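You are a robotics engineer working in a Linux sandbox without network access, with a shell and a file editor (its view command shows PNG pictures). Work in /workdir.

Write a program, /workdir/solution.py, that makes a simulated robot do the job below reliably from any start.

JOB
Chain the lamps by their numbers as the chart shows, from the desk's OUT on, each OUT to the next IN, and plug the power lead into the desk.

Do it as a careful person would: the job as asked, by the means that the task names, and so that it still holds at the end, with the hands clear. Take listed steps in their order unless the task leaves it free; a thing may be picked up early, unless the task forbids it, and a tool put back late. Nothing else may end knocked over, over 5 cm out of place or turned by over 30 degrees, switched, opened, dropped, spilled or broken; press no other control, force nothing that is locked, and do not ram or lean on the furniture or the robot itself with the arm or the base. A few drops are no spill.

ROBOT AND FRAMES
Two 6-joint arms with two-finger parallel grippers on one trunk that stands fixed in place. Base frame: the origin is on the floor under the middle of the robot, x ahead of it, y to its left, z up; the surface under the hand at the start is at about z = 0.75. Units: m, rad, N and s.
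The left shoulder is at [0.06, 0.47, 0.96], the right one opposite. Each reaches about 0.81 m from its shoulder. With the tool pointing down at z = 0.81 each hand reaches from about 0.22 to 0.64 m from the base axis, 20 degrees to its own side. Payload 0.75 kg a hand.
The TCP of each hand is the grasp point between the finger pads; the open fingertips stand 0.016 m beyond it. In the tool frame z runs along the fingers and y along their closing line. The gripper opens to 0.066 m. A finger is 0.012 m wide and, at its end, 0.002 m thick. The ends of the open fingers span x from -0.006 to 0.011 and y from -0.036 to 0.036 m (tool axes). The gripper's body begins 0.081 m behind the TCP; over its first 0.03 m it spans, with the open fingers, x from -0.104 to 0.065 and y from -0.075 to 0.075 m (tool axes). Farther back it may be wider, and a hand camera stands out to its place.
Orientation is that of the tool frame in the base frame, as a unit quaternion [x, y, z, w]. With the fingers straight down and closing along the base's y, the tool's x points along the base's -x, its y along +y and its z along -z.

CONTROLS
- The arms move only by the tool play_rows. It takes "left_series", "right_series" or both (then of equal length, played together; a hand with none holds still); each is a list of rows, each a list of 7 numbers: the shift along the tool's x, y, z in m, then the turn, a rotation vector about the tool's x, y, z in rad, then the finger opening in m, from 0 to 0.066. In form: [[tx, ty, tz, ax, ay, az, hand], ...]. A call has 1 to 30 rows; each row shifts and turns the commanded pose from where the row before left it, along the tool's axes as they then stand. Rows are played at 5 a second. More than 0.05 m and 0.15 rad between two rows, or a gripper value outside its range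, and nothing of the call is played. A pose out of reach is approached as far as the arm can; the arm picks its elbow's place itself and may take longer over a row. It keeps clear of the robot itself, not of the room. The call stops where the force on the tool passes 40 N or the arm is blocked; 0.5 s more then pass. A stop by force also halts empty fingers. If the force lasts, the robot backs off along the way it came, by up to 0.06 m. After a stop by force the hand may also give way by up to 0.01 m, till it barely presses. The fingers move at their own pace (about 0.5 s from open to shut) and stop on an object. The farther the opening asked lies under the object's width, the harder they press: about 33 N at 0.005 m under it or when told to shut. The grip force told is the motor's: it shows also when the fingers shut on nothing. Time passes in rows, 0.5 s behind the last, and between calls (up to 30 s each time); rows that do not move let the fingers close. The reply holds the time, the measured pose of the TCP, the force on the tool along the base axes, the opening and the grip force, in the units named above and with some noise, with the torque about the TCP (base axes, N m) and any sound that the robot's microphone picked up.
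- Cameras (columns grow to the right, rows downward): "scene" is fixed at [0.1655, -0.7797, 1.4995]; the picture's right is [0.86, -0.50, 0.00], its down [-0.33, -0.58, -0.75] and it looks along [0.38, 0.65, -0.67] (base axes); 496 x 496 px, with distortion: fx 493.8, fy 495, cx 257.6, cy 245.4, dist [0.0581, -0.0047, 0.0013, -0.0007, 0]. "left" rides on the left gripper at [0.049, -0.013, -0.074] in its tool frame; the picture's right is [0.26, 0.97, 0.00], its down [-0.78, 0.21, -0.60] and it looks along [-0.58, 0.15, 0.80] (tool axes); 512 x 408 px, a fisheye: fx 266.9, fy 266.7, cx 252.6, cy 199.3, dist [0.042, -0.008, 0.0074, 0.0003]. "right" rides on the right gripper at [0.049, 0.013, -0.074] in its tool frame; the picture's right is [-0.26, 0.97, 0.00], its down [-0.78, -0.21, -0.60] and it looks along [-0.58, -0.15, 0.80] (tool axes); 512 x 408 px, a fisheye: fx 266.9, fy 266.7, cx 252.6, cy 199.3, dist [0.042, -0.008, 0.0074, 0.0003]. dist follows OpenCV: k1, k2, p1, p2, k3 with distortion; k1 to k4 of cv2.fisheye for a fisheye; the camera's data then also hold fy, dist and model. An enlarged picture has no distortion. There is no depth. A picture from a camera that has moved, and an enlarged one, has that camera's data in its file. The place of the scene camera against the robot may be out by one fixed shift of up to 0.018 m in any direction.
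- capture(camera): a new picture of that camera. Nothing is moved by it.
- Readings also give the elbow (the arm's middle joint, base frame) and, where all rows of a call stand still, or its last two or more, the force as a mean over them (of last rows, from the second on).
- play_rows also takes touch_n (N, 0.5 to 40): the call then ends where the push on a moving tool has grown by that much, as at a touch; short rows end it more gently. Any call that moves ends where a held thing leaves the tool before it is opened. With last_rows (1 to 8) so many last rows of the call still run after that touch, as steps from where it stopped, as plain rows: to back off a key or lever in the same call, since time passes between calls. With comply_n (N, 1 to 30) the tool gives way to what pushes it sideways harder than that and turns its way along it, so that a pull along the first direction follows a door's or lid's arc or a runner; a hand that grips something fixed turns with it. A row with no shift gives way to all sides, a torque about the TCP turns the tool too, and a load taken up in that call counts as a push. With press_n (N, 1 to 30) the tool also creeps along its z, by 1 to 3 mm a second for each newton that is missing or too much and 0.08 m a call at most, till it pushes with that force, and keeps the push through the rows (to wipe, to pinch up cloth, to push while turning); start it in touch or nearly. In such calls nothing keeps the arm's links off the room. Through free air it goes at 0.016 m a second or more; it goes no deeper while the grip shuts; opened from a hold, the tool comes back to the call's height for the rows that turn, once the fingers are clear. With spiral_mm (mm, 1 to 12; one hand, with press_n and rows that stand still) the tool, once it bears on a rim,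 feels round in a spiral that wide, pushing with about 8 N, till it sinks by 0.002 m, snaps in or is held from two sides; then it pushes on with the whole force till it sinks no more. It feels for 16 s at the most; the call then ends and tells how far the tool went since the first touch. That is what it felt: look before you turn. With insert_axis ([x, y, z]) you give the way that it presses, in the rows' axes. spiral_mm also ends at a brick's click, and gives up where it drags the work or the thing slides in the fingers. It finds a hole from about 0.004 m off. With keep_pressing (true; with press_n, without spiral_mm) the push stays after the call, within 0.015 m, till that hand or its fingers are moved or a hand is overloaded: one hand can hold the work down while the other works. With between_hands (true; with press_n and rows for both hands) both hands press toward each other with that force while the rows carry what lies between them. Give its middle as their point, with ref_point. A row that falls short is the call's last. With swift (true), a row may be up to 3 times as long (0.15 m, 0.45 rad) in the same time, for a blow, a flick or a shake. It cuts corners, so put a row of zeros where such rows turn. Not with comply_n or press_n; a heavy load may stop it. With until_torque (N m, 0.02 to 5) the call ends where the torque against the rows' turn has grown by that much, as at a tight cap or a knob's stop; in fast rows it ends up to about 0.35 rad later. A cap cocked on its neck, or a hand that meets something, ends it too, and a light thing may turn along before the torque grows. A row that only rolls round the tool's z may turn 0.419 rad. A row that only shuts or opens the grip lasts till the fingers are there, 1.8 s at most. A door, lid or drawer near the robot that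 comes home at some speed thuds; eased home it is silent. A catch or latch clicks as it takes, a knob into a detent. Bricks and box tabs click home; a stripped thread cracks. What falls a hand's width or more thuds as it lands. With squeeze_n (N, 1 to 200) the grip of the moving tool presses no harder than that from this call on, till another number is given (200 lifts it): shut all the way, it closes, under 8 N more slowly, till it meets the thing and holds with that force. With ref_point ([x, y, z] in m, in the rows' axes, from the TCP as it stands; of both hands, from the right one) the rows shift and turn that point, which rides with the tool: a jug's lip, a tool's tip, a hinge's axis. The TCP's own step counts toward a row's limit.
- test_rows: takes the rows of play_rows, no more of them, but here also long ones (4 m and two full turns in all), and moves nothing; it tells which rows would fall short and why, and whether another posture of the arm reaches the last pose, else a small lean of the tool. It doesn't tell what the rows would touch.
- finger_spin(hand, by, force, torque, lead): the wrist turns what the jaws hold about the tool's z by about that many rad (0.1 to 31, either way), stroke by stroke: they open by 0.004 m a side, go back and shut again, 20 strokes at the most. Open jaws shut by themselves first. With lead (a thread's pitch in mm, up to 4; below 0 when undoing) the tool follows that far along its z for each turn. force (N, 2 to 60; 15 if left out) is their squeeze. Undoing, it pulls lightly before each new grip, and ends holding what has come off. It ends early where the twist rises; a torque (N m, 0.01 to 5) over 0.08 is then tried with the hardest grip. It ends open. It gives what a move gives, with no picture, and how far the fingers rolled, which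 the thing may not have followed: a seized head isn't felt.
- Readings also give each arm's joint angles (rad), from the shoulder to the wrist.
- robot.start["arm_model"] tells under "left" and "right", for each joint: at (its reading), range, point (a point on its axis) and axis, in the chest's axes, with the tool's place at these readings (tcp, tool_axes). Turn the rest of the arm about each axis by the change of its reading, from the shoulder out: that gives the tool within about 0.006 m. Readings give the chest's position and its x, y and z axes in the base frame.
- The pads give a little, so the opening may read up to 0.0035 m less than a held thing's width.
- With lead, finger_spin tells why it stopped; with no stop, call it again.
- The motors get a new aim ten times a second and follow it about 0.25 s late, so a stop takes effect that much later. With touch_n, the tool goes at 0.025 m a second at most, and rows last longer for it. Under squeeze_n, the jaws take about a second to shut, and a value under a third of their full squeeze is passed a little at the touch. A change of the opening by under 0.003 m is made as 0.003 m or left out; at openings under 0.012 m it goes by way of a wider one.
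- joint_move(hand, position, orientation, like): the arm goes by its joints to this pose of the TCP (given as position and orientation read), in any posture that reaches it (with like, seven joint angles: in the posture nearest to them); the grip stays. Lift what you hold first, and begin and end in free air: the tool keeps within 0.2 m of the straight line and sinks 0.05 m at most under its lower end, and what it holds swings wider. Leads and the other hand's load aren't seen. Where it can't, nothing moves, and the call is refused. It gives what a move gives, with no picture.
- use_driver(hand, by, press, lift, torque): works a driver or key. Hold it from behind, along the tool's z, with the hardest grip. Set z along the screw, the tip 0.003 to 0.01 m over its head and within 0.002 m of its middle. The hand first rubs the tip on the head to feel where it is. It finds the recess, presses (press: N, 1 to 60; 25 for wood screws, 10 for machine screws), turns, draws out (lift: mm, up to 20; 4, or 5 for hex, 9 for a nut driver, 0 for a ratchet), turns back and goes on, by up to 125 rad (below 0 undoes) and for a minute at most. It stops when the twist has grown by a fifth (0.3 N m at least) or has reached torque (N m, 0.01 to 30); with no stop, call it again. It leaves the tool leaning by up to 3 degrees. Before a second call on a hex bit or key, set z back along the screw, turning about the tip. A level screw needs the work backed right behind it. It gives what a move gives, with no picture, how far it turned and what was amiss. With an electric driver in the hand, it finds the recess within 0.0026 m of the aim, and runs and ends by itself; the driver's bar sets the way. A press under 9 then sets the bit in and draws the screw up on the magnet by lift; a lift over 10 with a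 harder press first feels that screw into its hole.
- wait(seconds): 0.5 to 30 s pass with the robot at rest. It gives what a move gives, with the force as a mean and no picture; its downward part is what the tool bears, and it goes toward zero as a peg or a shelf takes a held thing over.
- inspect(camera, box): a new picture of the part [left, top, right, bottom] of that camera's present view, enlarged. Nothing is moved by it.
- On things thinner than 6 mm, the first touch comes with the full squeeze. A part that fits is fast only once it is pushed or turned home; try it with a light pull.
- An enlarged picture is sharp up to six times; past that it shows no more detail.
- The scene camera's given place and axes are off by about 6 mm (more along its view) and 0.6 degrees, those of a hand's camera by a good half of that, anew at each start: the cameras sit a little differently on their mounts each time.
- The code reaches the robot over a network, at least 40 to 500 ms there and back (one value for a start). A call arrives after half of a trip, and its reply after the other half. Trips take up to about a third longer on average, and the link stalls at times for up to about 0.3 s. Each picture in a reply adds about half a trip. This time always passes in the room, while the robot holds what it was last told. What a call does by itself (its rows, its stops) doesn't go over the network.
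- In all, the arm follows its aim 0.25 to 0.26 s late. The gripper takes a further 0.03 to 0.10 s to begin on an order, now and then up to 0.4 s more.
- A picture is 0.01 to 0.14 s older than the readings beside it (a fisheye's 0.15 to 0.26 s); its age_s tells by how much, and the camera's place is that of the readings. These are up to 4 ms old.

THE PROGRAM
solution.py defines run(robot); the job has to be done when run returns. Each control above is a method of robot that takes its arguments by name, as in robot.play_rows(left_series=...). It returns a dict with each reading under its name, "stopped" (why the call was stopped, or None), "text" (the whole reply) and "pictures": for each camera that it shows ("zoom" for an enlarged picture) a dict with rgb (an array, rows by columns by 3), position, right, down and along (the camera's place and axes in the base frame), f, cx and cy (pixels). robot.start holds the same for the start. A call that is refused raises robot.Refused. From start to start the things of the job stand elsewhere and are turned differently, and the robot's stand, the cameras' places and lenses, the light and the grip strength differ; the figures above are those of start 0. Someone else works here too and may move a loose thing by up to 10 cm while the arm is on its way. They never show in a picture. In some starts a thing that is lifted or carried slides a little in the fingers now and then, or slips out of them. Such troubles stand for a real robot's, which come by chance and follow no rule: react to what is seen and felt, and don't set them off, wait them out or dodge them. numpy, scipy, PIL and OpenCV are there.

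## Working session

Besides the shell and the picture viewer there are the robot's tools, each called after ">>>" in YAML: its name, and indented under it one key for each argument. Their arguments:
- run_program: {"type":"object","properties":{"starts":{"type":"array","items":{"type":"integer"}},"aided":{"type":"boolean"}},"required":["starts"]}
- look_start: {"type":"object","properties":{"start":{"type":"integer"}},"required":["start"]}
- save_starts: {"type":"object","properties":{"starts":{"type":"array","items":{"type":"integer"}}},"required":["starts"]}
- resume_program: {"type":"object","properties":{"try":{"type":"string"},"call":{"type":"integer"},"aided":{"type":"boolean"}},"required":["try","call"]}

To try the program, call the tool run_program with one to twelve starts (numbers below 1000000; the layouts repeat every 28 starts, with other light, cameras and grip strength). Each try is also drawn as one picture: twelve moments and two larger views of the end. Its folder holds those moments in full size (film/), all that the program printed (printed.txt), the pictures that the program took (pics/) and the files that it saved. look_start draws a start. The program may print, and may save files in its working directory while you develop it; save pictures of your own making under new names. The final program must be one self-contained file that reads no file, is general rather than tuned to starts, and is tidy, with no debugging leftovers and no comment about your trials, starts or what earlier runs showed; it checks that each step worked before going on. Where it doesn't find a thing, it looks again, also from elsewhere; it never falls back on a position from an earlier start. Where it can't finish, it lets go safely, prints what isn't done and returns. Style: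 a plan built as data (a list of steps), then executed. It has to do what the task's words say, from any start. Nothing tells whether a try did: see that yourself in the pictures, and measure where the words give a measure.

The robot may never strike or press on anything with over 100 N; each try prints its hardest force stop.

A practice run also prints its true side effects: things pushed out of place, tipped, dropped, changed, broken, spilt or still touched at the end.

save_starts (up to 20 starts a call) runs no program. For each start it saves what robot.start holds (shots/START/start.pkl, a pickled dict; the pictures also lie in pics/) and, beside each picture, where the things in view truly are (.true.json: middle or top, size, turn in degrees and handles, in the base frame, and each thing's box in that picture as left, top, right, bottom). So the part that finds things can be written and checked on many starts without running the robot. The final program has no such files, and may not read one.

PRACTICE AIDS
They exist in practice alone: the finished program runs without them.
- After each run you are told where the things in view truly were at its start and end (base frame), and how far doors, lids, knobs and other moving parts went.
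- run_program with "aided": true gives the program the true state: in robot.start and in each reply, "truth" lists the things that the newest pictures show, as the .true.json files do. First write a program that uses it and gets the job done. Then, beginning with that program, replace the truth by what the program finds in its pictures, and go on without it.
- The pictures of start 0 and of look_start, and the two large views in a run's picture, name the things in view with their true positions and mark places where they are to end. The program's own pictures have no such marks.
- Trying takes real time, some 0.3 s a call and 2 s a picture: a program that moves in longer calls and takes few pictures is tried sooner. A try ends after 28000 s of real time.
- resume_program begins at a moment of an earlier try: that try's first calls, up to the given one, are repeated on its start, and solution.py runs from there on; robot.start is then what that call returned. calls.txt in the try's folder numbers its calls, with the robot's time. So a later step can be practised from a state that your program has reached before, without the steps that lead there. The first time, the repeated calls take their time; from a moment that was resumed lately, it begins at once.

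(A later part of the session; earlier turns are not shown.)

```bash
cd /workdir && cat src/c_rig.py src/e_dock.py
```

```text
# ---------------------------------------------------------------- the lamps and the desk
# A unit's frame stands on the bench under the middle of its front, x pointing into it.

LAMP_COUNT = 5
SOCKET_HEIGHT = 23.6 * MM
LABEL_CENTRE = np.array([19.3 * MM, 0, 50.9 * MM])
LABEL_HALF = (14.05 * MM, 18.05 * MM)
# Boxes round a unit's foot and head, and round a plug that sits in a socket.
UNIT_BLOCKS = np.array([[[0, -64, 0], [120, 64, 52]], [[33, -50, 0], [120, 50, 135]]]) * MM
PLUGGED_BLOCKS = np.array([[[-32, -8.5, -8], [0, 8.5, 8]], [[-44, -4, -4], [0, 4, 4]]]) * MM
# The platform on which the arms stand, with the margin that they keep from it.
PLATFORM_BLOCK = np.array([[-1, -1, 0], [0.205, 1, 0.825]])
LANE_LENGTH, LANE_HALF = 85 * MM, 25 * MM
DIGIT_SHAPES = """
    .........  .........  .........  .........  .........
    ...+#+...  ...+++...  ...+++...  ....+++..  ..+++++..
    ..+###...  ..#####..  ..#####..  ....###..  .+####+..
    ..+###...  .+#+.##+.  .+#+.##..  ...+###..  .+#+.....
    ...+##...  .....##..  .....##..  ...#+##..  .+#+++...
    ....##...  ....+##..  ...+##+..  ..#+.##..  .+#####..
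    ....##...  ...+##...  ....+##..  .+#..##..  .....+#+.
    ....##...  ..+#+....  .....+#+.  .##+###+.  ......#+.
    ....##...  ..##.....  .+#+.+#+.  ..+++##+.  .+#+.+#..
    ..#####+.  .+#####..  ..####+..  .....#+..  ..+###+..
    .........  .........  .........  .........  .........
    .........  .........  .........  .........  .........
""".split()
DIGITS = np.array([[".+#".index(cell) for cell in "".join(DIGIT_SHAPES[digit::LAMP_COUNT])]
                   for digit in range(LAMP_COUNT)])
DIGITS = unit_vector(DIGITS - DIGITS.mean(axis=1, keepdims=True))


@dataclass(eq=False)
class Socket:
    unit: "Unit" = field(repr=False)
    offset: float
    round: bool = False
    lead: str = None        # colour of the plug that sits in it
    grasp: "Grasp" = None   # how that plug was brought
    clicked: bool = False

    @property
    def centre(self):
        return np.array([0, self.offset, SOCKET_HEIGHT])

    @property
    def pose(self):
        return self.unit.pose @ frame(self.centre)

    def hole(self, count=5):
        if not self.round:
            return rectangle(self.centre, Y * 6.5 * MM, Z * 4.5 * MM, -1, count)
        angles = np.linspace(0, 2 * np.pi, 3 * count, endpoint=False)[:, None]
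        out = Y * np.cos(angles) + Z * np.sin(angles)
        return np.c_[self.centre + out * 3.25 * MM, np.cross(X, out), -out, 0 * angles]

    def outline(self, count=5):
        plate = rectangle(self.centre, Y * 13.05 * MM, Z * 10 * MM, count=count)
        return plate if self.lead else np.vstack([plate, self.hole(count)])

    def looks_empty(self, view):
        return best_shift(view, view.grey, self.unit.pose, self.hole(), lattice(1, 1, 0),
                          depth=MM, enough=30)[1] > 0.7

    def intrusion(self, poses, margin=0.0):
        """How far plugs at these poses reach into the lane before this socket."""
        spine = np.array([[8 * MM, 0, 0, 1], [-12 * MM, 0, 0, 1], [-30 * MM, 0, 0, 1]]).T
        local = inverse(self.pose) @ poses @ spine
        inside = np.minimum(LANE_LENGTH + local[..., 0, :], LANE_HALF - np.abs(local[..., 1, :]))
        return np.maximum(inside.max(axis=-1) + margin, 0)


class Unit:
    """A lamp or the desk."""

    def __init__(self, pose, is_desk=False, dc_side=1):
        self.pose, self.is_desk = pose, is_desk
        half = 35 * MM if is_desk else 28 * MM
        self.sockets = [Socket(self, side * half, is_desk and side == dc_side) for side in (1, -1)]
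        self.digit_scores = np.zeros(LAMP_COUNT)
        self.lettering = np.zeros(2)
        self.backed = True      # whether it stands against the rail behind the row
        self.doubted = False    # whether its place is to be looked up again

    def outline(self, _=None):
        parts = [socket.outline(8 if socket.lead else 5) for socket in self.sockets]
        if not self.is_desk:
            parts.append(rectangle(LABEL_CENTRE, X * LABEL_HALF[0], Y * LABEL_HALF[1]))
        return np.vstack(parts)

    def fit(self, view, search, yaws=(0,)):
        """The unit's outline fitted within some millimetres of its place, or None."""
        edges, shifts = self.outline(), lattice(search, search, 0, step=1 if search < 15 else 2)
        rough = max((best_shift(view, view.grey, self.pose @ level((0, 0, 0), yaw), edges, shifts)
                     for yaw in yaws), key=lambda found: found[1])[0]
        fit = fit_outline(view, view.grey, rough, self.outline, [3 * MM] * 3 + [DEG, DEG, 3 * DEG],
                          (2.5, 1.5, 1, 0.8))
        return fit if fit.share > 0.7 and fit.agreeing.sum() >= 24 else None

    def follow(self, view):
        """Find the unit again where it may have slid to; gives its pose as seen, or None."""
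        fit = self.fit(view, 10) or self.fit(view, 36, np.arange(-24, 25, 4) * DEG)
        if fit:
            self.pose, self.doubted = level((*fit.pose[:2, 3], BENCH), heading(fit.pose)), False
        return fit and fit.pose


def label_places(view):
    """Middles of the yellow number labels: yellow patches with print on them, amid black."""
    red, green, blue = view.rgb.transpose(2, 0, 1)
    yellow = (red > 60) & (green > 0.65 * red) & (green < 1.15 * red) & (blue < 0.55 * green)
    places = []
    for contour in cv2.findContours(yellow.astype(np.uint8), cv2.RETR_EXTERNAL,
                                    cv2.CHAIN_APPROX_NONE)[0]:
        hull = cv2.convexHull(contour)
        if cv2.contourArea(hull) < 60 or not view.shows(hull[:, 0].astype(float)).all():
            continue
        points = view.on_level(hull[:, 0], BENCH + LABEL_CENTRE[2])
        middle, sides, _ = cv2.minAreaRect((points[:, :2] / MM).astype(np.float32))
        patch = cv2.fillConvexPoly(np.zeros(yellow.shape, np.uint8), hull, 1)
        rim = cv2.dilate(patch, np.ones((9, 9))) > cv2.dilate(patch, np.ones((5, 5)))
        amid_black = np.median(view.rgb[rim][:, 1]) < 0.55 * np.median(green[patch > 0])
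        if 18 < min(sides) < 42 and 26 < max(sides) < 58 and amid_black:
            places.append(np.r_[np.array(middle) * MM, BENCH + LABEL_CENTRE[2]])
    return places


def label_print(view, pose):
    """The print on a lamp's label, upright, 12 by 9 cells, with mean 0 and length 1."""
    down, right = np.meshgrid(np.linspace(12, -12, 48), np.linspace(9, -9, 36), indexing="ij")
    pixels = view.project(place(pose, LABEL_CENTRE + np.dstack([down, right, 0 * down]) * MM))
    if not view.shows(pixels).all():
        return None
    ink = -cv2.resize(sample(view.rgb[..., 0], pixels), (9, 12), interpolation=cv2.INTER_AREA)
    return unit_vector((ink - ink.mean()).ravel())


class Rig:
    """The row of lamps with the desk, and the calibration of both arms against it."""

    ERROR_SPREAD = np.repeat([1.5 * DEG, 3 * DEG, 3 * MM, 0.7 * DEG, 3 * MM], 3)
    PICTURE_SPREAD = np.repeat([0.5 * MM, 0.15 * DEG], 3)

    def __init__(self, hands):
        self.hands = hands
        self.units = []
        self.sightings = []

    @property
    def front(self):
        """The x of the row's foremost face."""
        return min(unit.pose[0, 3] for unit in self.units)

    def front_at(self, y):
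        """The x of the row's face beside some places."""
        units = sorted(self.units, key=lambda unit: unit.pose[1, 3])
        return np.interp(y, *np.array([unit.pose[1::-1, 3] for unit in units]).T)

    @property
    def lamps(self):
        return [unit for unit in self.units if not unit.is_desk]

    @property
    def desk(self):
        return next((unit for unit in self.units if unit.is_desk), None)

    @property
    def sockets(self):
        return [socket for unit in self.units for socket in unit.sockets]

    @property
    def yaw(self):
        return np.median([heading(unit.pose) for unit in self.units])

    def note_gaps(self):
        """Mark the units that stand ahead of the others, and so clear of the rail."""
        depths = [unit.pose[:3, 3] @ turn(Z * self.yaw)[:, 0] for unit in self.units]
        for unit, depth in zip(self.units, depths):
            unit.backed = depth > sorted(depths)[-2] - 4 * MM

    def numbered_lamps(self):
        """The lamps in the order of their numbers."""
        lamps = self.lamps
        rows = linear_sum_assignment(np.array([lamp.digit_scores for lamp in lamps]).T, True)[1]
        return [lamps[row] for row in rows]

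    def clearance(self, tool, opening):
        """How far the gripper at this pose stays from the platform, the units and their plugs."""
        fingers = [finger_body(opening, side, 50 * MM, 0) for side in (1, -1)]
        points = place(tool, np.vstack([*fingers, GRIPPER_HULL]))
        blocks = [(frame(), PLATFORM_BLOCK)]
        blocks += [(unit.pose, block) for unit in self.units for block in UNIT_BLOCKS]
        blocks += [(socket.pose, block) for socket in self.sockets if socket.lead
                   for block in PLUGGED_BLOCKS]
        gaps = []
        for pose, (low, high) in blocks:
            local = place(inverse(pose), points)
            gaps.append(np.maximum(low - local, local - high).max(axis=1).min())
        return min(gaps)

    def record(self, hand, view, fits):
        """Keep what a picture told of some units, and adjust the whole to it."""
        seen = [(unit, inverse(view.pose) @ fit.pose, fit.weights / 2, fit.target / 2)
                for unit, fit in fits]
        self.sightings.append((hand, view.joints, seen))
        self.adjust()
        hand.locate(view)

    def adjust(self):
        """Least squares over the arms' errors and the units' places, by all sightings."""
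        size = 15 * len(self.hands) + 3 * len(self.units)
        for _ in range(3):
            normal, pull = np.eye(size) * 1e-3, np.zeros(size)
            for index, hand in enumerate(self.hands):
                own = np.arange(15) + 15 * index
                normal[own, own] += self.ERROR_SPREAD ** -2
                pull[own] -= hand.errors * self.ERROR_SPREAD ** -2
            for sighting in self.sightings:
                rows, wanted = self.equations(*sighting, size)
                normal += rows.T @ rows
                pull += rows.T @ wanted
            change = np.linalg.solve(normal, pull)
            for index, hand in enumerate(self.hands):
                hand.errors = hand.errors + change[15 * index:15 * index + 15]
            for unit, (x, y, yaw) in zip(self.units, change[15 * len(self.hands):].reshape(-1, 3)):
                unit.pose = unit.pose @ motion(np.array([x, y, 0, 0, 0, yaw]))

    def equations(self, hand, joints, seen, size):
        """Whitened rows that one picture adds to the adjustment."""
        tool = hand.true_pose(joints)
        effect = np.column_stack([between(tool, hand.true_pose(joints, hand.errors + change))
                                  for change in np.eye(15) * 1e-5]) / 1e-5
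        rows, loose, wanted = np.zeros((6 * len(seen), size)), [], []
        for index, (unit, measured, weights, target) in enumerate(seen):
            local = inverse(unit.pose) @ tool
            rotation, origin = local[:3, :3], local[:3, 3]
            carried = -weights @ np.block([[rotation, np.cross(origin, rotation.T).T],
                                           [np.zeros((3, 3)), rotation]])
            own = 15 * self.hands.index(hand)
            its = 15 * len(self.hands) + 3 * self.units.index(unit)
            rows[6 * index:6 * index + 6, own:own + 15] = carried @ effect
            rows[6 * index:6 * index + 6, its:its + 3] = weights[:, [0, 1, 5]]
            loose.append(carried * self.PICTURE_SPREAD)
            wanted.append(target - weights @ between(tool @ hand.mount @ measured, unit.pose))
        loose = np.vstack(loose)
        whiten = np.linalg.inv(np.linalg.cholesky(np.eye(len(loose)) + loose @ loose.T))
        return whiten @ rows, whiten @ np.concatenate(wanted)

    def sight_lamps(self, hand, view):
        """Find the lamps of a near picture by their labels; gives how many it showed."""
        fits = []
        for centre in label_places(view):
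            if np.linalg.norm(centre - view.eye) > 0.27:
                continue
            lamp, pose = Unit(None), level(centre - LABEL_CENTRE)
            edges, spread = lamp.outline(), [20 * MM] * 3 + [4 * DEG] * 3
            plates, label, red = edges[:-20], edges[-20:], view.rgb[..., 0]
            pose = fit_outline(view, red, pose, lambda _: label, spread, (5, 3, 2)).pose
            rough = best_shift(view, view.grey, pose, plates, lattice(0, 6, 6))[0]
            rough = fit_outline(view, view.grey, rough, lambda _: plates, spread, (2, 1.5)).pose
            fit = fit_outline(view, view.grey, rough, lamp.outline, spread, (3, 2, 1.5, 1, 1),
                              prior=level(pose[:3, 3]))
            if fit.share < 0.8 or fit.visible.mean() < 0.8:
                continue
            known = [unit for unit in self.units
                     if abs(unit.pose[1, 3] - fit.pose[1, 3]) < 55 * MM and not unit.is_desk]
            if known:
                lamp = known[0]
            else:
                lamp.pose = level((*fit.pose[:2, 3], BENCH))
                self.units.append(lamp)
            fits.append((lamp, fit))
            self.read(view, lamp, fit.pose)
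        if fits:
            self.record(hand, view, fits)
        return len(fits)

    @staticmethod
    def read(view, lamp, pose):
        """Add up the evidence for a lamp's number and for which socket has the wider word."""
        weight = (0.15 / np.linalg.norm(pose[:3, 3] - view.eye)) ** 2
        printed = label_print(view, pose)
        if printed is not None:
            lamp.digit_scores += weight * (DIGITS @ printed)
        flanks = np.array(list(product([0], np.r_[-15:-9, 10:16], np.arange(14, 22)))) * MM
        for index, socket in enumerate(lamp.sockets):
            pixels = view.project(place(pose, socket.centre + flanks))
            lamp.lettering[index] += weight * sample(view.grey, pixels).mean()

    def sight_desk(self, hand, view):
        """Look for the desk's pair of sockets beside the lamps; tells whether it is there."""
        lamps_y = np.array([unit.pose[1, 3] for unit in self.units])
        along = np.arange(-0.15, 0.15, 1.5 * MM) + view.eye[1]
        along = along[np.abs(along[:, None] - lamps_y).min(axis=1) > 0.1]
        if not len(along):
            return False
        shifts = np.array(list(product(np.arange(-25, 40, 1.5) * MM, along, [0])))
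        found = []
        for dc_side, yaw in product((1, -1), np.array([0, 3, -3, 6, -6, 9, -9]) * DEG):
            desk = Unit(None, True, dc_side)
            pose, score = best_shift(view, view.grey, level((self.front, 0, BENCH), yaw),
                                     desk.outline()[::2], shifts)
            found.append((score, pose, desk))
        _, pose, desk = max(found, key=lambda entry: entry[0])
        fit = fit_outline(view, view.grey, pose, desk.outline, [4 * MM] * 3 + [1.5 * DEG] * 3,
                          (2, 1.5, 1, 1))
        if fit.share < 0.8 or fit.visible.mean() < 0.8:
            return False
        desk.pose = level((*fit.pose[:2, 3], BENCH))
        self.units.append(desk)
        self.record(hand, view, [(desk, fit)])
        return True

    def sight_again(self, hand, view):
        """Use the known units that a picture shows clearly to refine the calibration."""
        fits = [(unit, unit.fit(view, 5) or unit.fit(view, 26)) for unit in self.units
                if abs(unit.pose[1, 3] - view.eye[1]) < 0.2]
        fits = [(unit, fit) for unit, fit in fits if fit and fit.share > 0.8]
        if fits:
            self.record(hand, view, fits)

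# ---------------------------------------------------------------- holding and docking a plug

# Between these readings the fingers hold a plug by top and bottom, by its sides, or askew.
HELD_GAPS = np.array([13.0, 14.9, 17.5, 23.5]) * MM
HELD_SPREAD = np.r_[2.5 * MM, MM, 2.5 * MM, 1.5 * DEG, 4 * DEG, 1.5 * DEG]
STAND_OFF = 30 * MM
SAFE_TILTS = (7 * DEG, 48 * DEG)    # a steeper hand would meet a lamp's head
# Force, pitch and yaw of each push; the wiggles free a plug that has wedged.
PUSHES = ((12, 0, 0), (14, 0, 0), (16, 0, 0), (19, 0, 0), (22, 0, 0), (22, 0, 4), (22, 0, -4),
          (22, -4, 0), (25, 0, 0), (25, 0, 7), (25, 0, -7), (25, -4, 0), (28, 0, 0))
HARDEST_READING = 35        # the robot backs off by itself a little above this force
NUDGES = np.array([(0, 0), (0, 0), (0, 0.9), (0, -0.9), (0.8, 0), (-0.8, 0), (0, 1.8),
                   (0, -1.8)]) * MM


@dataclass(frozen=True)
class Grasp:
    """How a hand takes a plug by its sides."""
    hand: Hand
    tilt: float                 # how far the fingers lean towards the plug's tip
    skew: float = 0.0           # a turn against the plug, which the shutting fingers take out
    along: float = -17 * MM     # where on the body the fingers end
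    snug: bool = False          # less open and higher up, to miss cords beside the plug

    @property
    def opening(self):
        return (25 + 14 * abs(np.sin(self.skew)) if self.snug else 34) * MM

    @property
    def pose(self):
        """The tool's pose in the plug's frame."""
        height = ((-1.0 if self.snug else -4.8) + 5.15 * np.sin(self.tilt)) * MM
        return (pointing((self.along, 0, height), self.tilt, self.skew)
                @ frame((-np.mean(FINGER_SPAN), 0, -FINGER_END)))

    @property
    def shut(self):
        """The grasp once the fingers have turned the plug their way."""
        return replace(self, skew=np.pi * round(self.skew / np.pi))


class Hold:
    """A plug in a hand."""

    def __init__(self, grasp, plug, view):
        self.grasp, self.hand, self.plug = grasp.shut, grasp.hand, plug
        self.taken_at = self.hand.pose
        pinched = place(inverse(self.hand.pose) @ plug.pose, X * grasp.along) * (1, 0, 1)
        # The plug's pose in the tool's frame.
        self.seat = frame(pinched, self.grasp.pose[:3, :3].T) @ frame(-X * grasp.along)
        self.covered = plug.is_covered(view, -10 * MM, plug.tip[1, 0])
        self.check()

    @property
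    def pose(self):
        return self.hand.pose @ self.seat

    @property
    def on_its_side(self):
        return self.hand.gap < HELD_GAPS[1]

    @property
    def by_its_sides(self):
        return HELD_GAPS[1] <= self.hand.gap < HELD_GAPS[2]

    @property
    def tilt(self):
        return np.arctan2(self.seat[2, 0], -self.seat[2, 2])

    def tool_for(self, plug_pose):
        return plug_pose @ inverse(self.seat)

    def check(self):
        if not HELD_GAPS[0] < self.hand.gap < HELD_GAPS[-1]:
            raise Failure(f"the fingers don't hold the {self.plug.colour} plug")

    def fit(self, view, guess, search, with_tip):
        """The plug as a picture shows it within some millimetres of a pose."""
        plug = Plug(self.plug.colour, guess)
        if plug.colour == POWER:
            plug.shift(view, search, with_tip)
            plug.refine(view, HELD_SPREAD * 0.6, (1.5, 1, 0.6, 0.5), with_tip=with_tip)
        else:
            plug.shift(view, search)
            rough = plug.pose
            plug.refine(view, HELD_SPREAD, (1.5, 1))
            plug.refine(view, HELD_SPREAD, (0.8, 0.5, 0.4), rough, with_tip=with_tip,
                        any_change=True)
        return plug

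    def best_fit(self, view, with_tip):
        """The plug where it sat, unless it shows clearly better as slid in the fingers."""
        guess, ends = view.tool @ self.seat, np.outer((-30 * MM, 10 * MM), X)

        def merit(plug):
            return plug.quality - 15 * np.abs(place(inverse(guess) @ plug.pose, ends) - ends).max()

        fits = [self.fit(view, guess, (0, 0, 0), with_tip)]
        if fits[0].quality < 0.88:
            fits.append(self.fit(view, guess, (6, 1, 1), with_tip))
        if max(plug.quality for plug in fits) < 0.75:
            slid = Plug(self.plug.colour, guess).search_slid(view, self.grasp.along)
            fits += [self.fit(view, pose @ frame(-X * back * MM), (1, 1, 1), with_tip)
                     for pose in (guess, slid) for back in (0, 3, 6)]
        return max(fits, key=merit)

    def look(self, with_tip=True):
        """Measure how the plug sits in the fingers; gives the picture with the plug masked."""
        self.check()
        view, colour = self.hand.look(place(self.pose, -X * 2 * MM), half=95), self.plug.colour
        fingers = view.blocked
        if colour != POWER:     # a coloured plug stands out against the farther finger
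            view.blocked = self.hand.finger_mask(view, np.sign(self.hand.mount[1, 3]))
        view.blocked = view.blocked | other_cords(view, colour, HUES)
        plug = self.best_fit(view, with_tip)
        if not plug.seen:
            raise Failure(f"the {colour} plug isn't seen in the fingers")
        self.plug.pose, self.seat = plug.pose, inverse(view.tool) @ plug.pose
        self.covered = plug.tipless or plug.is_covered(view, self.grasp.along - 4 * MM)
        view.blocked = fingers
        plug.hide(view)
        return view


class Docking:
    """Leads a held plug into a socket, by pictures that show both."""

    def __init__(self, hold, socket):
        self.hold, self.hand, self.socket = hold, hold.hand, socket
        self.mouth = socket.pose
        self.length = hold.plug.tip[1, 0]
        self.hand.heard_snap = False

    @property
    def tip(self):
        """Where the plug's tip is, from the middle of the socket's mouth."""
        return place(inverse(self.mouth) @ self.hold.pose, X * self.length)

    def tool_at(self, depth, across=(0, 0), lean=(0, 0, 0)):
        tip = self.mouth @ frame((depth, *across), turn(lean))
        return self.hold.tool_for(tip @ frame(-X * self.length))

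    def approach(self, depth, across=(0, 0)):
        """The tool's pose with the tip before the mouth, if the plug still sits well."""
        if not SAFE_TILTS[0] < self.hold.tilt < SAFE_TILTS[1]:
            raise Failure(f"the {self.hold.plug.colour} plug has turned in the fingers")
        return self.tool_at(depth, across)

    def observe(self, search=3, with_tip=True):
        """Measure the plug and the socket anew; tells whether the socket was seen."""
        view = self.hold.look(with_tip)
        edges = self.socket.outline(10)
        edges[:, :3] -= self.socket.centre
        rough = best_shift(view, view.grey, self.mouth, edges,
                           lattice(search, search, 0, step=0.5), depth=0.7 * MM)[0]
        spread = np.r_[3 * MM, 3 * MM, MM if search < 5 else 2 * MM, [0.3 * DEG] * 3]
        fit = fit_outline(view, view.grey, rough, lambda _: edges, spread, (1, 0.6, 0.5))
        seen = fit.share > 0.6 and fit.agreeing.sum() >= 12
        if seen:
            self.mouth = frame(fit.pose[:3, 3], self.mouth[:3, :3])
        return seen

    def press(self, depth, across, force, lean=(0, 0, 0)):
        contact = self.mouth @ frame((depth - 4 * MM, *across))
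        return self.hand.press(self.tool_at(depth, across, lean), contact, force)

    def line_up(self, across):
        """Bring the tip close before the mouth, each joint moving the way it will go on."""
        for depth, learn in ((-15, 0.9), (-10, 0.6)):
            self.hand.glide(self.approach(depth * MM, across), learn)
        for depth in (-6, -4.5, -3.5, -3.5):
            self.hand.glide(self.approach(depth * MM, across), 0.5)
            self.observe(with_tip=not self.socket.round)
            if np.abs(self.tip[1:] - across).max() < MM:
                break

    def try_entry(self, across):
        """Press lightly; tells whether the tip has gone into the mouth."""
        self.hand.glide(self.approach(-MM, across))
        for depth, force in ((1, 2), (2, 5)):
            self.press(depth * MM, across, force)
        self.observe(search=4, with_tip=False)
        for force in (8, 10):
            self.press(self.tip[0] + 2 * MM, self.tip[1:], force)
        return self.tip[0] > MM

    def enter(self):
        """Set the tip into the mouth; after a miss it draws back and tries a little beside."""
        for across in NUDGES:
            self.hand.glide(self.approach(-STAND_OFF))
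            if not self.observe(search=14):
                raise Failure("the socket isn't seen past the plug")
            self.line_up(across)
            if self.try_entry(across):
                self.socket.unit.pose[:2, 3] += (self.mouth - self.socket.pose)[:2, 3]
                return
            self.press(self.tip[0] - 4 * MM, self.tip[1:], -3)
        raise Failure("the plug doesn't go into the socket")

    def push_home(self):
        """Push harder and harder; tells whether the plug has clicked."""
        for force, *lean in PUSHES:
            if self.hand.heard_snap or np.linalg.norm(self.hand.force) > HARDEST_READING:
                break
            if self.press(self.tip[0] + 2 * MM, self.tip[1:], force, np.r_[0, lean] * DEG):
                break
        return self.hand.heard_snap
```

```bash
cd /workdir && cat src/d_plugs.py; cat dev.py | head -200
```

```text
# ---------------------------------------------------------------- plugs
# A plug's frame sits in the middle of its body's front, x pointing along its tip.

POWER = "black"
HUES = {"yellow": (56, 13), "orange": (29, 12), "red": (1, 14), "blue": (215, 22)}
LEAD_COLOURS = (*HUES, "white")
BENCH_COLOUR = np.array([101.0, 140.0, 122.0])
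# How far a plug's pose may be off, along and about its axes.
OVERVIEW_SPREAD = np.r_[4 * MM, 4 * MM, MM, 2 * DEG, 2 * DEG, 8 * DEG]
LYING_SPREAD = np.r_[3 * MM, 3 * MM, 2.5 * MM, 4 * DEG, 4 * DEG, 6 * DEG]
SEATED_SPREAD = np.r_[5 * MM, 0.5 * MM, 0.1 * MM, DEG, 0.2 * DEG, 3 * DEG]


def box(back, front, width, height):
    """Low and high corner of a box round the x axis, from millimetres."""
    return np.array([[back, -width / 2, -height / 2], [front, width / 2, height / 2]]) * MM


BODY = box(-31.5, 0, 17, 15.2)
BOOT = box(-38, -31, 8.5, 8.5)
CORD_END = box(-60, -38, 6.5, 6.5)
LEAD_TIP = box(0, 11, 11.9, 8)
POWER_TIP = box(0, 8.5, 4.4, 4.4)


def balanced(view):
    """The picture, scaled so that the bench has its usual colour."""
    red, green, blue = view.rgb.transpose(2, 0, 1)
    bench = (green > 1.17 * red) & (green > 1.02 * blue) & (blue > 0.97 * red) & (green > 45)
    if bench.mean() < 0.02:
        return view.rgb
    usual = np.median(view.rgb[bench], axis=0)
    tint = BENCH_COLOUR / usual * usual[1] / BENCH_COLOUR[1]
    lit = np.percentile(green[bench], 70) / 1.05
    return (view.rgb * tint * BENCH_COLOUR[1] / lit).astype(np.float32)


def colour_masks(view, leeway=1.0):
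    """For each colour of lead, and for the bench, the pixels that have it."""
    smooth = cv2.GaussianBlur(balanced(view), (0, 0), 0.7)
    hue, saturation, value = cv2.cvtColor(smooth / 255, cv2.COLOR_RGB2HSV).transpose(2, 0, 1)

    def near(middle, half):
        return np.abs((hue - middle + 180) % 360 - 180) < half

    masks = {colour: near(middle, half * leeway) & (saturation > 0.43 / leeway) & (value > 0.2)
             for colour, (middle, half) in HUES.items()}
    masks["bench"] = near(150, 35) & (saturation > 0.16) & (value > 0.17)
    masks["white"] = (saturation < 0.22) & (value > 0.52 / leeway ** 0.8) & ~masks["bench"]
    dark_grey = (saturation < 0.3) & (value < 0.36 * leeway ** 0.5) & ~masks["bench"]
    masks[POWER] = dark_grey | (value < 0.14)
    return masks


def other_cords(view, colour, among):
    """Mask of what has one of some colours, other than this one, over at least a cord's width."""
    masks = colour_masks(view)
    width = int(np.clip(view.focal[0] / 130, 2, 6))
    found = np.zeros(view.grey.shape, np.uint8)
    for other in set(among) - {colour}:
        found |= cv2.erode(masks[other].astype(np.uint8), np.ones((width, width)))
    return cv2.dilate(found, np.ones((2 * width, 2 * width)))


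def colour_strength(view, colour):
    """An image that is high on things of this colour and low on the bench."""
    red, green, blue = balanced(view).transpose(2, 0, 1)
    total = red + green + blue + 100
    if colour == POWER:
        return np.minimum(400 * (red - green) / total, 0) - 0.3 * np.maximum(green, 50)
    if colour == "white":
        return np.minimum(600 * (red - green) / total, 0) + 0.5 * np.minimum(red, 140)
    if colour == "blue":
        excess = 400 * (blue - 0.6 * green - 0.4 * red) / total
    elif colour == "yellow":
        excess = 300 * (red - blue) / total + 14
    else:
        excess = 300 * (red - 0.5 * green - 0.5 * blue) / total + 18
    return 80 * np.tanh(excess / 60)


def silhouette(eye, low, high, rounding=0.0, count=6):
    """Outline of a box with rounded edges, as seen from a point of its own frame."""
    low, high = np.array(low) + rounding, np.array(high) - rounding
    parts = []
    for along in range(3):
        first, second = (along + 1) % 3, (along + 2) % 3
        for signs in product((-1, 1), repeat=2):
            start = low.copy()
            start[[first, second]] = np.where(np.array(signs) > 0, high[[first, second]],
                                              low[[first, second]])
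            facing = (eye - start)[[first, second]] * signs > 0
            if facing[0] != facing[1]:
                axis = np.eye(3)[along]
                out = unit_vector(np.cross(axis, eye - start))
                out *= np.sign(out[[first, second]] @ signs)
                start += out * rounding
                parts.append(segment(start, start + axis * (high - low), out,
                                     count * (2 if along == 0 else 1), 0.85))
    return np.vstack(parts)


def barrel_rim(eye, length, radius):
    """Outline of the end of a round tip, as seen from a point of its own frame."""
    angles = np.arctan2(eye[1], eye[2]) + np.linspace(-1, 1, 12)[:, None]
    out = Y * np.sin(angles) + Z * np.cos(angles)
    return np.c_[X * length + out * radius, np.cross(X, out), out, 0 * angles]


@dataclass(eq=False)
class Plug:
    colour: str
    pose: np.ndarray
    quality: float = 0.0
    tipless: bool = False           # a fit has found no tip where one should show
    overview: "Overview" = None     # the map on which it was found

    @property
    def seen(self):
        return self.quality > 0.5

    @property
    def tip(self):
        return POWER_TIP if self.colour == POWER else LEAD_TIP

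    @property
    def middle(self):
        return place(self.pose, BODY.mean(axis=0))

    @property
    def lying(self):
        """The plug's pose on the bench: level, unless it is clearly propped up."""
        middle = np.r_[self.middle[:2], max(self.middle[2], BENCH + BODY[1, 2])]
        pitch = -self.pose[2, 0] if abs(self.pose[2, 0]) > 5 * DEG else 0
        return (level(middle, heading(self.pose)) @ frame(rotation=turn(Y * pitch))
                @ frame(-BODY.mean(axis=0)))

    def outline(self, view, pose, with_tip=False, any_change=False):
        """The plug's outline; the black one's front end shows against dark things by its gloss."""
        eye = place(inverse(pose), view.eye)
        body = silhouette(eye, *BODY, 1.7 * MM, 10)
        body = body[~pierces(eye, body[:, :3], *BOOT) & ~pierces(eye, body[:, :3], *CORD_END)]
        body[:, 9] = any_change or (self.colour == POWER) & (body[:, 0] > -8 * MM)
        if not with_tip:
            return body
        tip = (barrel_rim(eye, *self.tip[1, :2]) if self.colour == POWER
               else silhouette(eye, *self.tip, count=10))
        tip[:, 9] = 1
        return np.vstack([body, tip[~pierces(eye, tip[:, :3], *BODY)]])

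    def shift(self, view, search, with_tip=False):
        """Put the plug where its outline shows best, within some millimetres along its axes."""
        step = 1 if max(search) < 15 else 2
        shifts = lattice(*search, step=step) @ self.pose[:3, :3].T
        self.pose = best_shift(view, colour_strength(view, self.colour), self.pose,
                               self.outline(view, self.pose, with_tip), shifts, step * MM,
                               toll=0.005 / step ** 2)[0]

    def refine(self, view, spread, reaches, prior=None, **outline):
        """Fit the plug's outline to a picture."""
        fit = fit_outline(view, colour_strength(view, self.colour), self.pose,
                          lambda pose: self.outline(view, pose, **outline), spread, reaches,
                          prior, least=2.5)
        self.pose = fit.pose
        self.quality = fit.share if self.coloured_share(view) > 0.5 else 0.0
        on_tip = fit.visible & (fit.edges[:, 0] > 0)
        self.tipless = on_tip.sum() >= 15 and fit.agreeing[on_tip].mean() < 0.2

    def settle(self, view, spread, reaches, **outline):
        """Like refine; a white plug looks longer by its tip, and is also tried farther back."""
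        tries = [Plug(self.colour, self.pose @ frame(-X * back * MM))
                 for back in ((0, 6) if self.colour == "white" else (0,))]
        for plug in tries:
            plug.refine(view, spread, reaches, **outline)
        best = max(tries, key=lambda plug: plug.quality)
        self.pose, self.quality = best.pose, best.quality

    def coloured_share(self, view):
        """How much of the body's visible part has about the plug's colour."""
        body = view.outline(place(self.pose, corners(BODY[0] + 2 * MM, BODY[1] - 2 * MM)))
        visible = (body > 0) & (view.blocked == 0)
        return colour_masks(view, 2.0)[self.colour][visible].mean() if visible.any() else 0.0

    def follow(self, view, *searches, loose=True):
        """Find the plug again within some millimetres; tells whether it is there."""
        view.blocked |= other_cords(view, self.colour, HUES)
        start, with_tip = self.pose, loose and self.colour == "white"
        for search, (rise, slack) in product(searches, ((0, 1), (6, 2))):
            self.pose = start
            self.shift(view, (search, search, rise), with_tip)
            self.settle(view, slack * LYING_SPREAD, (2.5, 1.5, 1, 0.6), with_tip=with_tip)
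            if self.seen:
                return True
        self.pose = start
        return False

    def search_slid(self, view, pivot):
        """The pose that shows best if the plug has slid and pitched between the fingers."""
        image, edges = colour_strength(view, self.colour), self.outline(view, self.pose)
        shifts = lattice(10.5, 0, 6, step=1.5) @ self.pose[:3, :3].T
        poses = [self.pose @ frame(X * pivot, turn(Y * pitch)) @ frame(-X * pivot)
                 for pitch in np.arange(-24, 25, 6) * DEG]
        return max((best_shift(view, image, pose, edges, shifts, depth=MM, toll=0.005)
                    for pose in poses), key=lambda found: found[1])[0]

    def standing_out(self, view, mouth):
        """How far the plug stands out of a socket, judged by its part clear of the plate."""
        seated = Plug(self.colour, mouth @ level((0, 0, 0), between(mouth, self.pose)[5]))
        view.blocked = view.blocked | view.outline(place(mouth, corners(*box(-9, 0, 28, 24))))
        seated.shift(view, (8, 0, 0))
        seated.refine(view, SEATED_SPREAD, (2, 1, 0.6))
        return -between(mouth, (seated if seated.seen else self).pose)[0]

    def is_covered(self, view, rear, front=-MM):
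        """Whether another lead's cord lies over the plug, between two places along it."""
        top = corners((rear, -6.5 * MM, BODY[1, 2]), (front, 6.5 * MM, BODY[1, 2]))
        others = other_cords(view, self.colour, HUES if self.colour == POWER else LEAD_COLOURS)
        return others[view.outline(place(self.pose, top)) > 0].mean() > 0.12

    def hide(self, view):
        """Mark the part of a picture that the plug covers."""
        for part in (BODY, self.tip):
            grown = corners(part[0] - 0.5 * MM, part[1] + 0.5 * MM)
            view.blocked = view.blocked | view.outline(place(self.pose, grown))


def distinct(plugs):
    """Of plugs that were seen more than once, the clearest sighting; the clearest plugs first."""
    kept = []
    for plug in sorted(plugs, key=lambda plug: -plug.quality):
        if all(np.linalg.norm(plug.middle - other.middle) > 22 * MM for other in kept):
            kept.append(plug)
    return kept


class Overview:
    """A map of the bench before the row, from a picture that looks down on it."""

    CELL = 2 * MM

    def __init__(self, view, front):
        self.view = view
        self.corner = np.array([front - 180 * self.CELL, view.eye[1] - 150 * self.CELL, 0])
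        self.ground = self.corner + np.dstack([*np.mgrid[:180, :300] * self.CELL,
                                               np.full((180, 300), BENCH + 9 * MM)])
        pixels = view.project(self.ground)
        self.shown = np.pad(view.shows(pixels)[1:-1, 1:-1], 1).astype(np.float32)
        self.layers = {name: sample(mask.astype(np.float32), pixels) * self.shown
                       for name, mask in colour_masks(view).items()}
        bench = cv2.erode((self.layers["bench"] > 0.5).astype(np.uint8), np.ones((5, 5)))
        if bench.any():
            cv2.fillConvexPoly(bench, cv2.convexHull(cv2.findNonZero(bench)), 1)
        self.on_bench = bench > 0

    def at(self, layer, points):
        return sample(layer, (points - self.corner)[..., 1::-1] / self.CELL)

    def likeness(self, colour, filled, middles, yaws):
        """How much like a plug it looks at each of these places, for each of these headings."""
        own = self.layers[colour]
        turns = np.array([turn(Z * yaw) for yaw in yaws])

        def patch(layer, aheads, asides):
            points = np.array(list(product(aheads, asides, [0]))) * MM - BODY.mean(axis=0)
            return self.at(layer, middles[:, None, None] + points @ turns.transpose(0, 2, 1))

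        length, width, fan = range(-29, -2, 5), (-6, -2, 2, 6), range(-8, 9, 2)
        body = patch(filled, length, width).mean(axis=2)
        cord, more_cord = (patch(own, (back,), fan).max(axis=2) for back in (-48, -58))
        whole = patch(self.shown, (-44, 20), (0,)).min(axis=2)
        score = (body - 0.5 * patch(own, length, (-13, 13)).mean(axis=2)
                 + 0.2 * patch(filled, (-35, -38), (-2, 2)).mean(axis=2)
                 - 0.3 * patch(own, (-38, -42), (-8, 8)).mean(axis=2)
                 + 0.3 * (cord - patch(own, (18,), fan).max(axis=2))
                 - 0.2 * patch(own, (5, 8), (-7, 7)).mean(axis=2)
                 - 0.2 * patch(self.layers["bench"], (3, 6), (-1, 1)).mean(axis=2))
        return (score * (body > 0.65) * (patch(own, length, width).mean(axis=2) > 0.4)
                * (np.maximum(np.minimum(cord, more_cord), whole) > 0.4))

    def plugs(self, colour):
        """The loose plugs of a colour, the clearest first."""
        own = self.layers[colour]
        others = np.max([self.layers[other] for other in LEAD_COLOURS if other != colour], axis=0)
        filled = np.maximum(own, 0.8 * others)
        middles = self.ground[(cv2.blur(filled, (5, 5)) > 0.7) & (cv2.blur(own, (9, 9)) > 0.35)
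                              & self.on_bench & (cv2.blur(own, (21, 21)) < 0.7)]
        if not len(middles):
            return []
        yaws = np.arange(-180, 180, 10) * DEG
        scores = self.likeness(colour, filled, middles, yaws)
        view = copy(self.view)
        view.blocked = view.blocked | other_cords(view, colour, HUES)
        plugs = []
        for _ in range(3):
            index, which = np.unravel_index(scores.argmax(), scores.shape)
            if scores[index, which] < 0.8:
                break
            middle = level((*middles[index, :2], BENCH + BODY[1, 2]), yaws[which])
            plug = Plug(colour, middle @ frame(-BODY.mean(axis=0)), overview=self)
            plug.settle(view, OVERVIEW_SPREAD, (3, 2, 1.5))
            ends = place(plug.pose, np.outer((-44 * MM, 14 * MM), X))
            plug.quality *= 0.8 + 0.2 * self.at(self.shown, ends).min()
            if plug.quality > 0.45:
                plugs.append(plug)
            local = np.abs(place(inverse(middle), middles))
            scores[(local[:, 0] < 28 * MM) & (local[:, 1] < 13 * MM)] = 0
        return distinct(plugs)

    def clutter(self, plug):
        """A layer of all that lies on the bench but this plug and the end of its cord."""
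        view = copy(self.view)
        view.blocked = np.zeros_like(view.blocked)
        for low, high in (BODY, plug.tip, BOOT, box(-75, -38, 22, 8)):
            view.blocked |= view.outline(place(plug.pose, corners(low - 1.5 * MM, high + 1.5 * MM)))
        bare = (self.layers["bench"] < 0.5) & (self.shown > 0)
        other = np.max([layer for colour, layer in self.layers.items()
                        if colour not in (plug.colour, "bench", "white", POWER)], axis=0) > 0.5
        return (other | bare & view.shows(view.project(self.ground))).astype(np.float32)

# ================= dev helpers
import pickle as _pk, functools as _ft
np.set_printoptions(suppress=True,linewidth=200,precision=2)
_S=dict(calls=0,clock=0,view=0,depth=0,reply=None)
def keep(tag,**k):
    with open('log.pkl','ab') as f: _pk.dump(dict(tag=tag,call=_S['calls'],clock=_S['clock'],**k),f)
def mm(v): return np.round(np.asarray(v)*1000,1)
def six(v): return '%6.1f %6.1f %6.1f | %5.1f %5.1f %5.1f'%(*(v[:3]*1000),*(v[3:]/DEG))
def p6(T): return six(between(np.eye(4),T))
_print=print
def say(*a):
    with open('trace.txt','a') as f: _print('%4d %5.0f'%(_S['calls'],_S['clock']),*a,file=f)
def print(*a): say('>>>',*a); _print(*a)
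class _Proxy:
    def __init__(s,r): s.r=r; s.start=r.start; s.Refused=r.Refused
    def __getattr__(s,n):
        def f(**k):
            _S['calls']+=1; R=getattr(s.r,n)(**k); _S['clock']=R.get('clock',_S['clock']); _S['reply']=R
            if R.get('stopped') or R.get('heard') or 'out of reach' in R['text']:
                say('   !!',R.get('stopped'),R.get('heard'),[l for l in R['text'].split('\n') if 'out of reach' in l])
            return R
        return f
def _after(owner,name):
    def deco(g):
        f=getattr(owner,name) if owner else globals()[name]
        def w(*a,**k):
            try: r=f(*a,**k)
            except Failure as e: g(e,*a,**k); raise
            g(r,*a,**k); return r
        if owner: setattr(owner,name,w)
        else: globals()[name]=w
    return deco
_play=Hand.play
def _logged(self,rows,**o):
    aim=self.aim; q0=self.joints.copy(); r=_play(self,rows,**o); R=_S['reply']
    keep('call',hand=self.name,aim=self.solve(aim,self.joints),q=self.joints.copy(),q0=q0,F=self.force,T=np.array(R[self.name+'_wrist_torque']),stopped=r,heard=R.get('heard'),n=len(rows),gap=self.gap,pose=self.pose)
    self._lag=aim[:3,3]-self.chain(self.joints)[0][:3,3]
    return r
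Hand.play=_logged
@_after(Hand,'look')
def _(v,h,*a,**k):
    import sys
    f=sys._getframe(2); names=[]
    while f and len(names)<2:
        if f.f_code.co_name not in('w','_o','look','view_from','<listcomp>'): names.append(f.f_code.co_name)
        f=f.f_back
    v.n=_S['calls']; keep('view',hand=h.name,gap=h.gap,who='<'.join(names),**{k:getattr(v,k) for k in('size','focal','centre','fisheye','pose','joints','tool')})
@_after(None,'fit_outline')
def _(fit,v,im,pose,outline,*a,**k):
    keep('fit',n=v.n,pose=fit.pose,cam=v.pose,px=v.project(place(fit.pose,outline(fit.pose)[:,:3])).astype(np.float32),agree=fit.agreeing,vis=fit.visible)
@_after(Hand,'find_fingers')
def _(r,h): say('fingers',r,six(between(h.given_mount,h.mount)))
@_after(Rig,'sight_lamps')
def _(r,g,h,v): say('lamps',r,len(g.lamps),mm(v.tool[:3,3]))
@_after(Job,'survey')
def _(r,j):
    for u in j.rig.units: say(u.is_desk,p6(u.pose),u.digit_scores,u.lettering)
def _pp(p): return '%s(%d,%d,%d,%.2f)'%(p.colour[:3],*mm(p.pose[:2,3]),heading(p.pose)/DEG,p.quality)
@_after(Overview,'plugs')
def _(r,o,c):
    if r: say('   over',' '.join(map(_pp,r)))
@_after(Job,'make_plan')
def _(r,j,l):
    for s in r[:10]: say('plan',s.title,round(float(s.socket.pose[1,3])*1e3),_pp(s.plug))
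@_after(Plug,'follow')
def _(r,p,v,*a,**k):
    keep('follow',n=v.n,pose=p.pose,colour=p.colour,q=p.quality,ok=r)
    if not r: say('   follow failed',p.colour,p6(p.pose),'q %.2f c %.2f'%(p.quality,p.coloured_share(v)))
@_after(Job,'take')
def _(r,j,g,p): _S['take']='%s tilt %.0f skew %.0f along %.0f %s'%(g.hand.name,g.tilt/DEG,g.skew/DEG,g.along/MM,'SNUG'*int(g.snug))+('' if isinstance(r,Failure) else ' CROSSED'*int(r.covered))
@_after(Job,'lift')
def _(r,j,h): say('pick',_S['take'],_pp(h.plug),'gap',mm(h.hand.gap),r if isinstance(r,Failure) else 'seat '+six(between(inverse(h.grasp.pose),h.seat))+' COVERED'*int(h.covered))
@_after(Job,'put_down')
def _(r,j,h,s): say('put down',p6(s))
@_after(Job,'in_the_way')
def _(r,j,s,o):
    if r: say('IN THE WAY',s.title,_pp(r.plug),'of',r.title,'by %.0f'%(1e3*s.hindrance(r,r.plug.lying)))
@_after(Job,'docking_grasp')
def _(r,j,p,s,a):
    if not r: say('STAGING',_pp(p),'for',mm(s.pose[:2,3]))
@_after(Job,'free_spot')
def _(r,j,*a): say('   spot',p6(r[0]),'ease %.2f'%r[1])
@_after(Plug,'search_slid')
def _(r,p,*a): say('   slid search, q was %.2f'%p.quality,six(between(p.pose,r)))
@_after(Hold,'best_fit')
def _(r,h,*a): _S['q']=r.quality; _S['tipless']=r.tipless; (r.tipless and say('   TIPLESS'))
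_obs=Docking.observe
def _o(d,*a,**k):
    t0=d.tip; s0=d.hold.seat; r=_obs(d,*a,**k)
    say('  see',r,'kin',mm(t0),'vis',mm(d.tip),'seat',six(between(s0,d.hold.seat)),'q %.2f'%_S.get('q',0)); keep('see',kin=t0,vis=d.tip,seat=d.hold.seat,mouth=d.mouth,ok=r,colour=d.hold.plug.colour,hand=d.hand.name); return r
Docking.observe=_o
@_after(Docking,'press')
def _(r,d,dep,ac,f,lean=None):
    if f>2 or f<0: say('  press',f,mm(d.tip),'F',d.hand.force,'lag',mm(d.hand._lag),'' if lean is None or not np.any(lean) else 'WIGGLE %s'%(np.array(lean)/DEG))
@_after(Plug,'standing_out')
def _(r,p,v,m): say('   out %.1f'%(r*1e3),six(between(m,p.pose)))
@_after(Rig,'note_gaps')
def _(r,g): say('gaps',[(round(u.pose[0,3]*1e3),round(u.pose[1,3]*1e3),round(float(heading(u.pose)/DEG),1),bool(u.backed)) for u in sorted(g.units,key=lambda u:-u.pose[1,3])])
@_after(Job,'slide_back')
def _(r,j,s): say('SLID',p6(s.unit.pose),s.unit.backed)
@_after(Hand,'press')
def _(r,h,pose,c,f):
    import sys
    if sys._getframe(2).f_code.co_name=='slide_back': say('  slide',f,six(between(pose,h.pose)),mm(h.pose[:3,3]),'F',h.force)
@_after(Job,'is_home')
def _(r,j,s): say('HOME' if r==True else 'NOT HOME',s.title,'clicked' if s.socket.clicked else 'NO CLICK','unit',p6(s.socket.unit.pose))
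_run=run
def run(robot): _run(_Proxy(robot))
```

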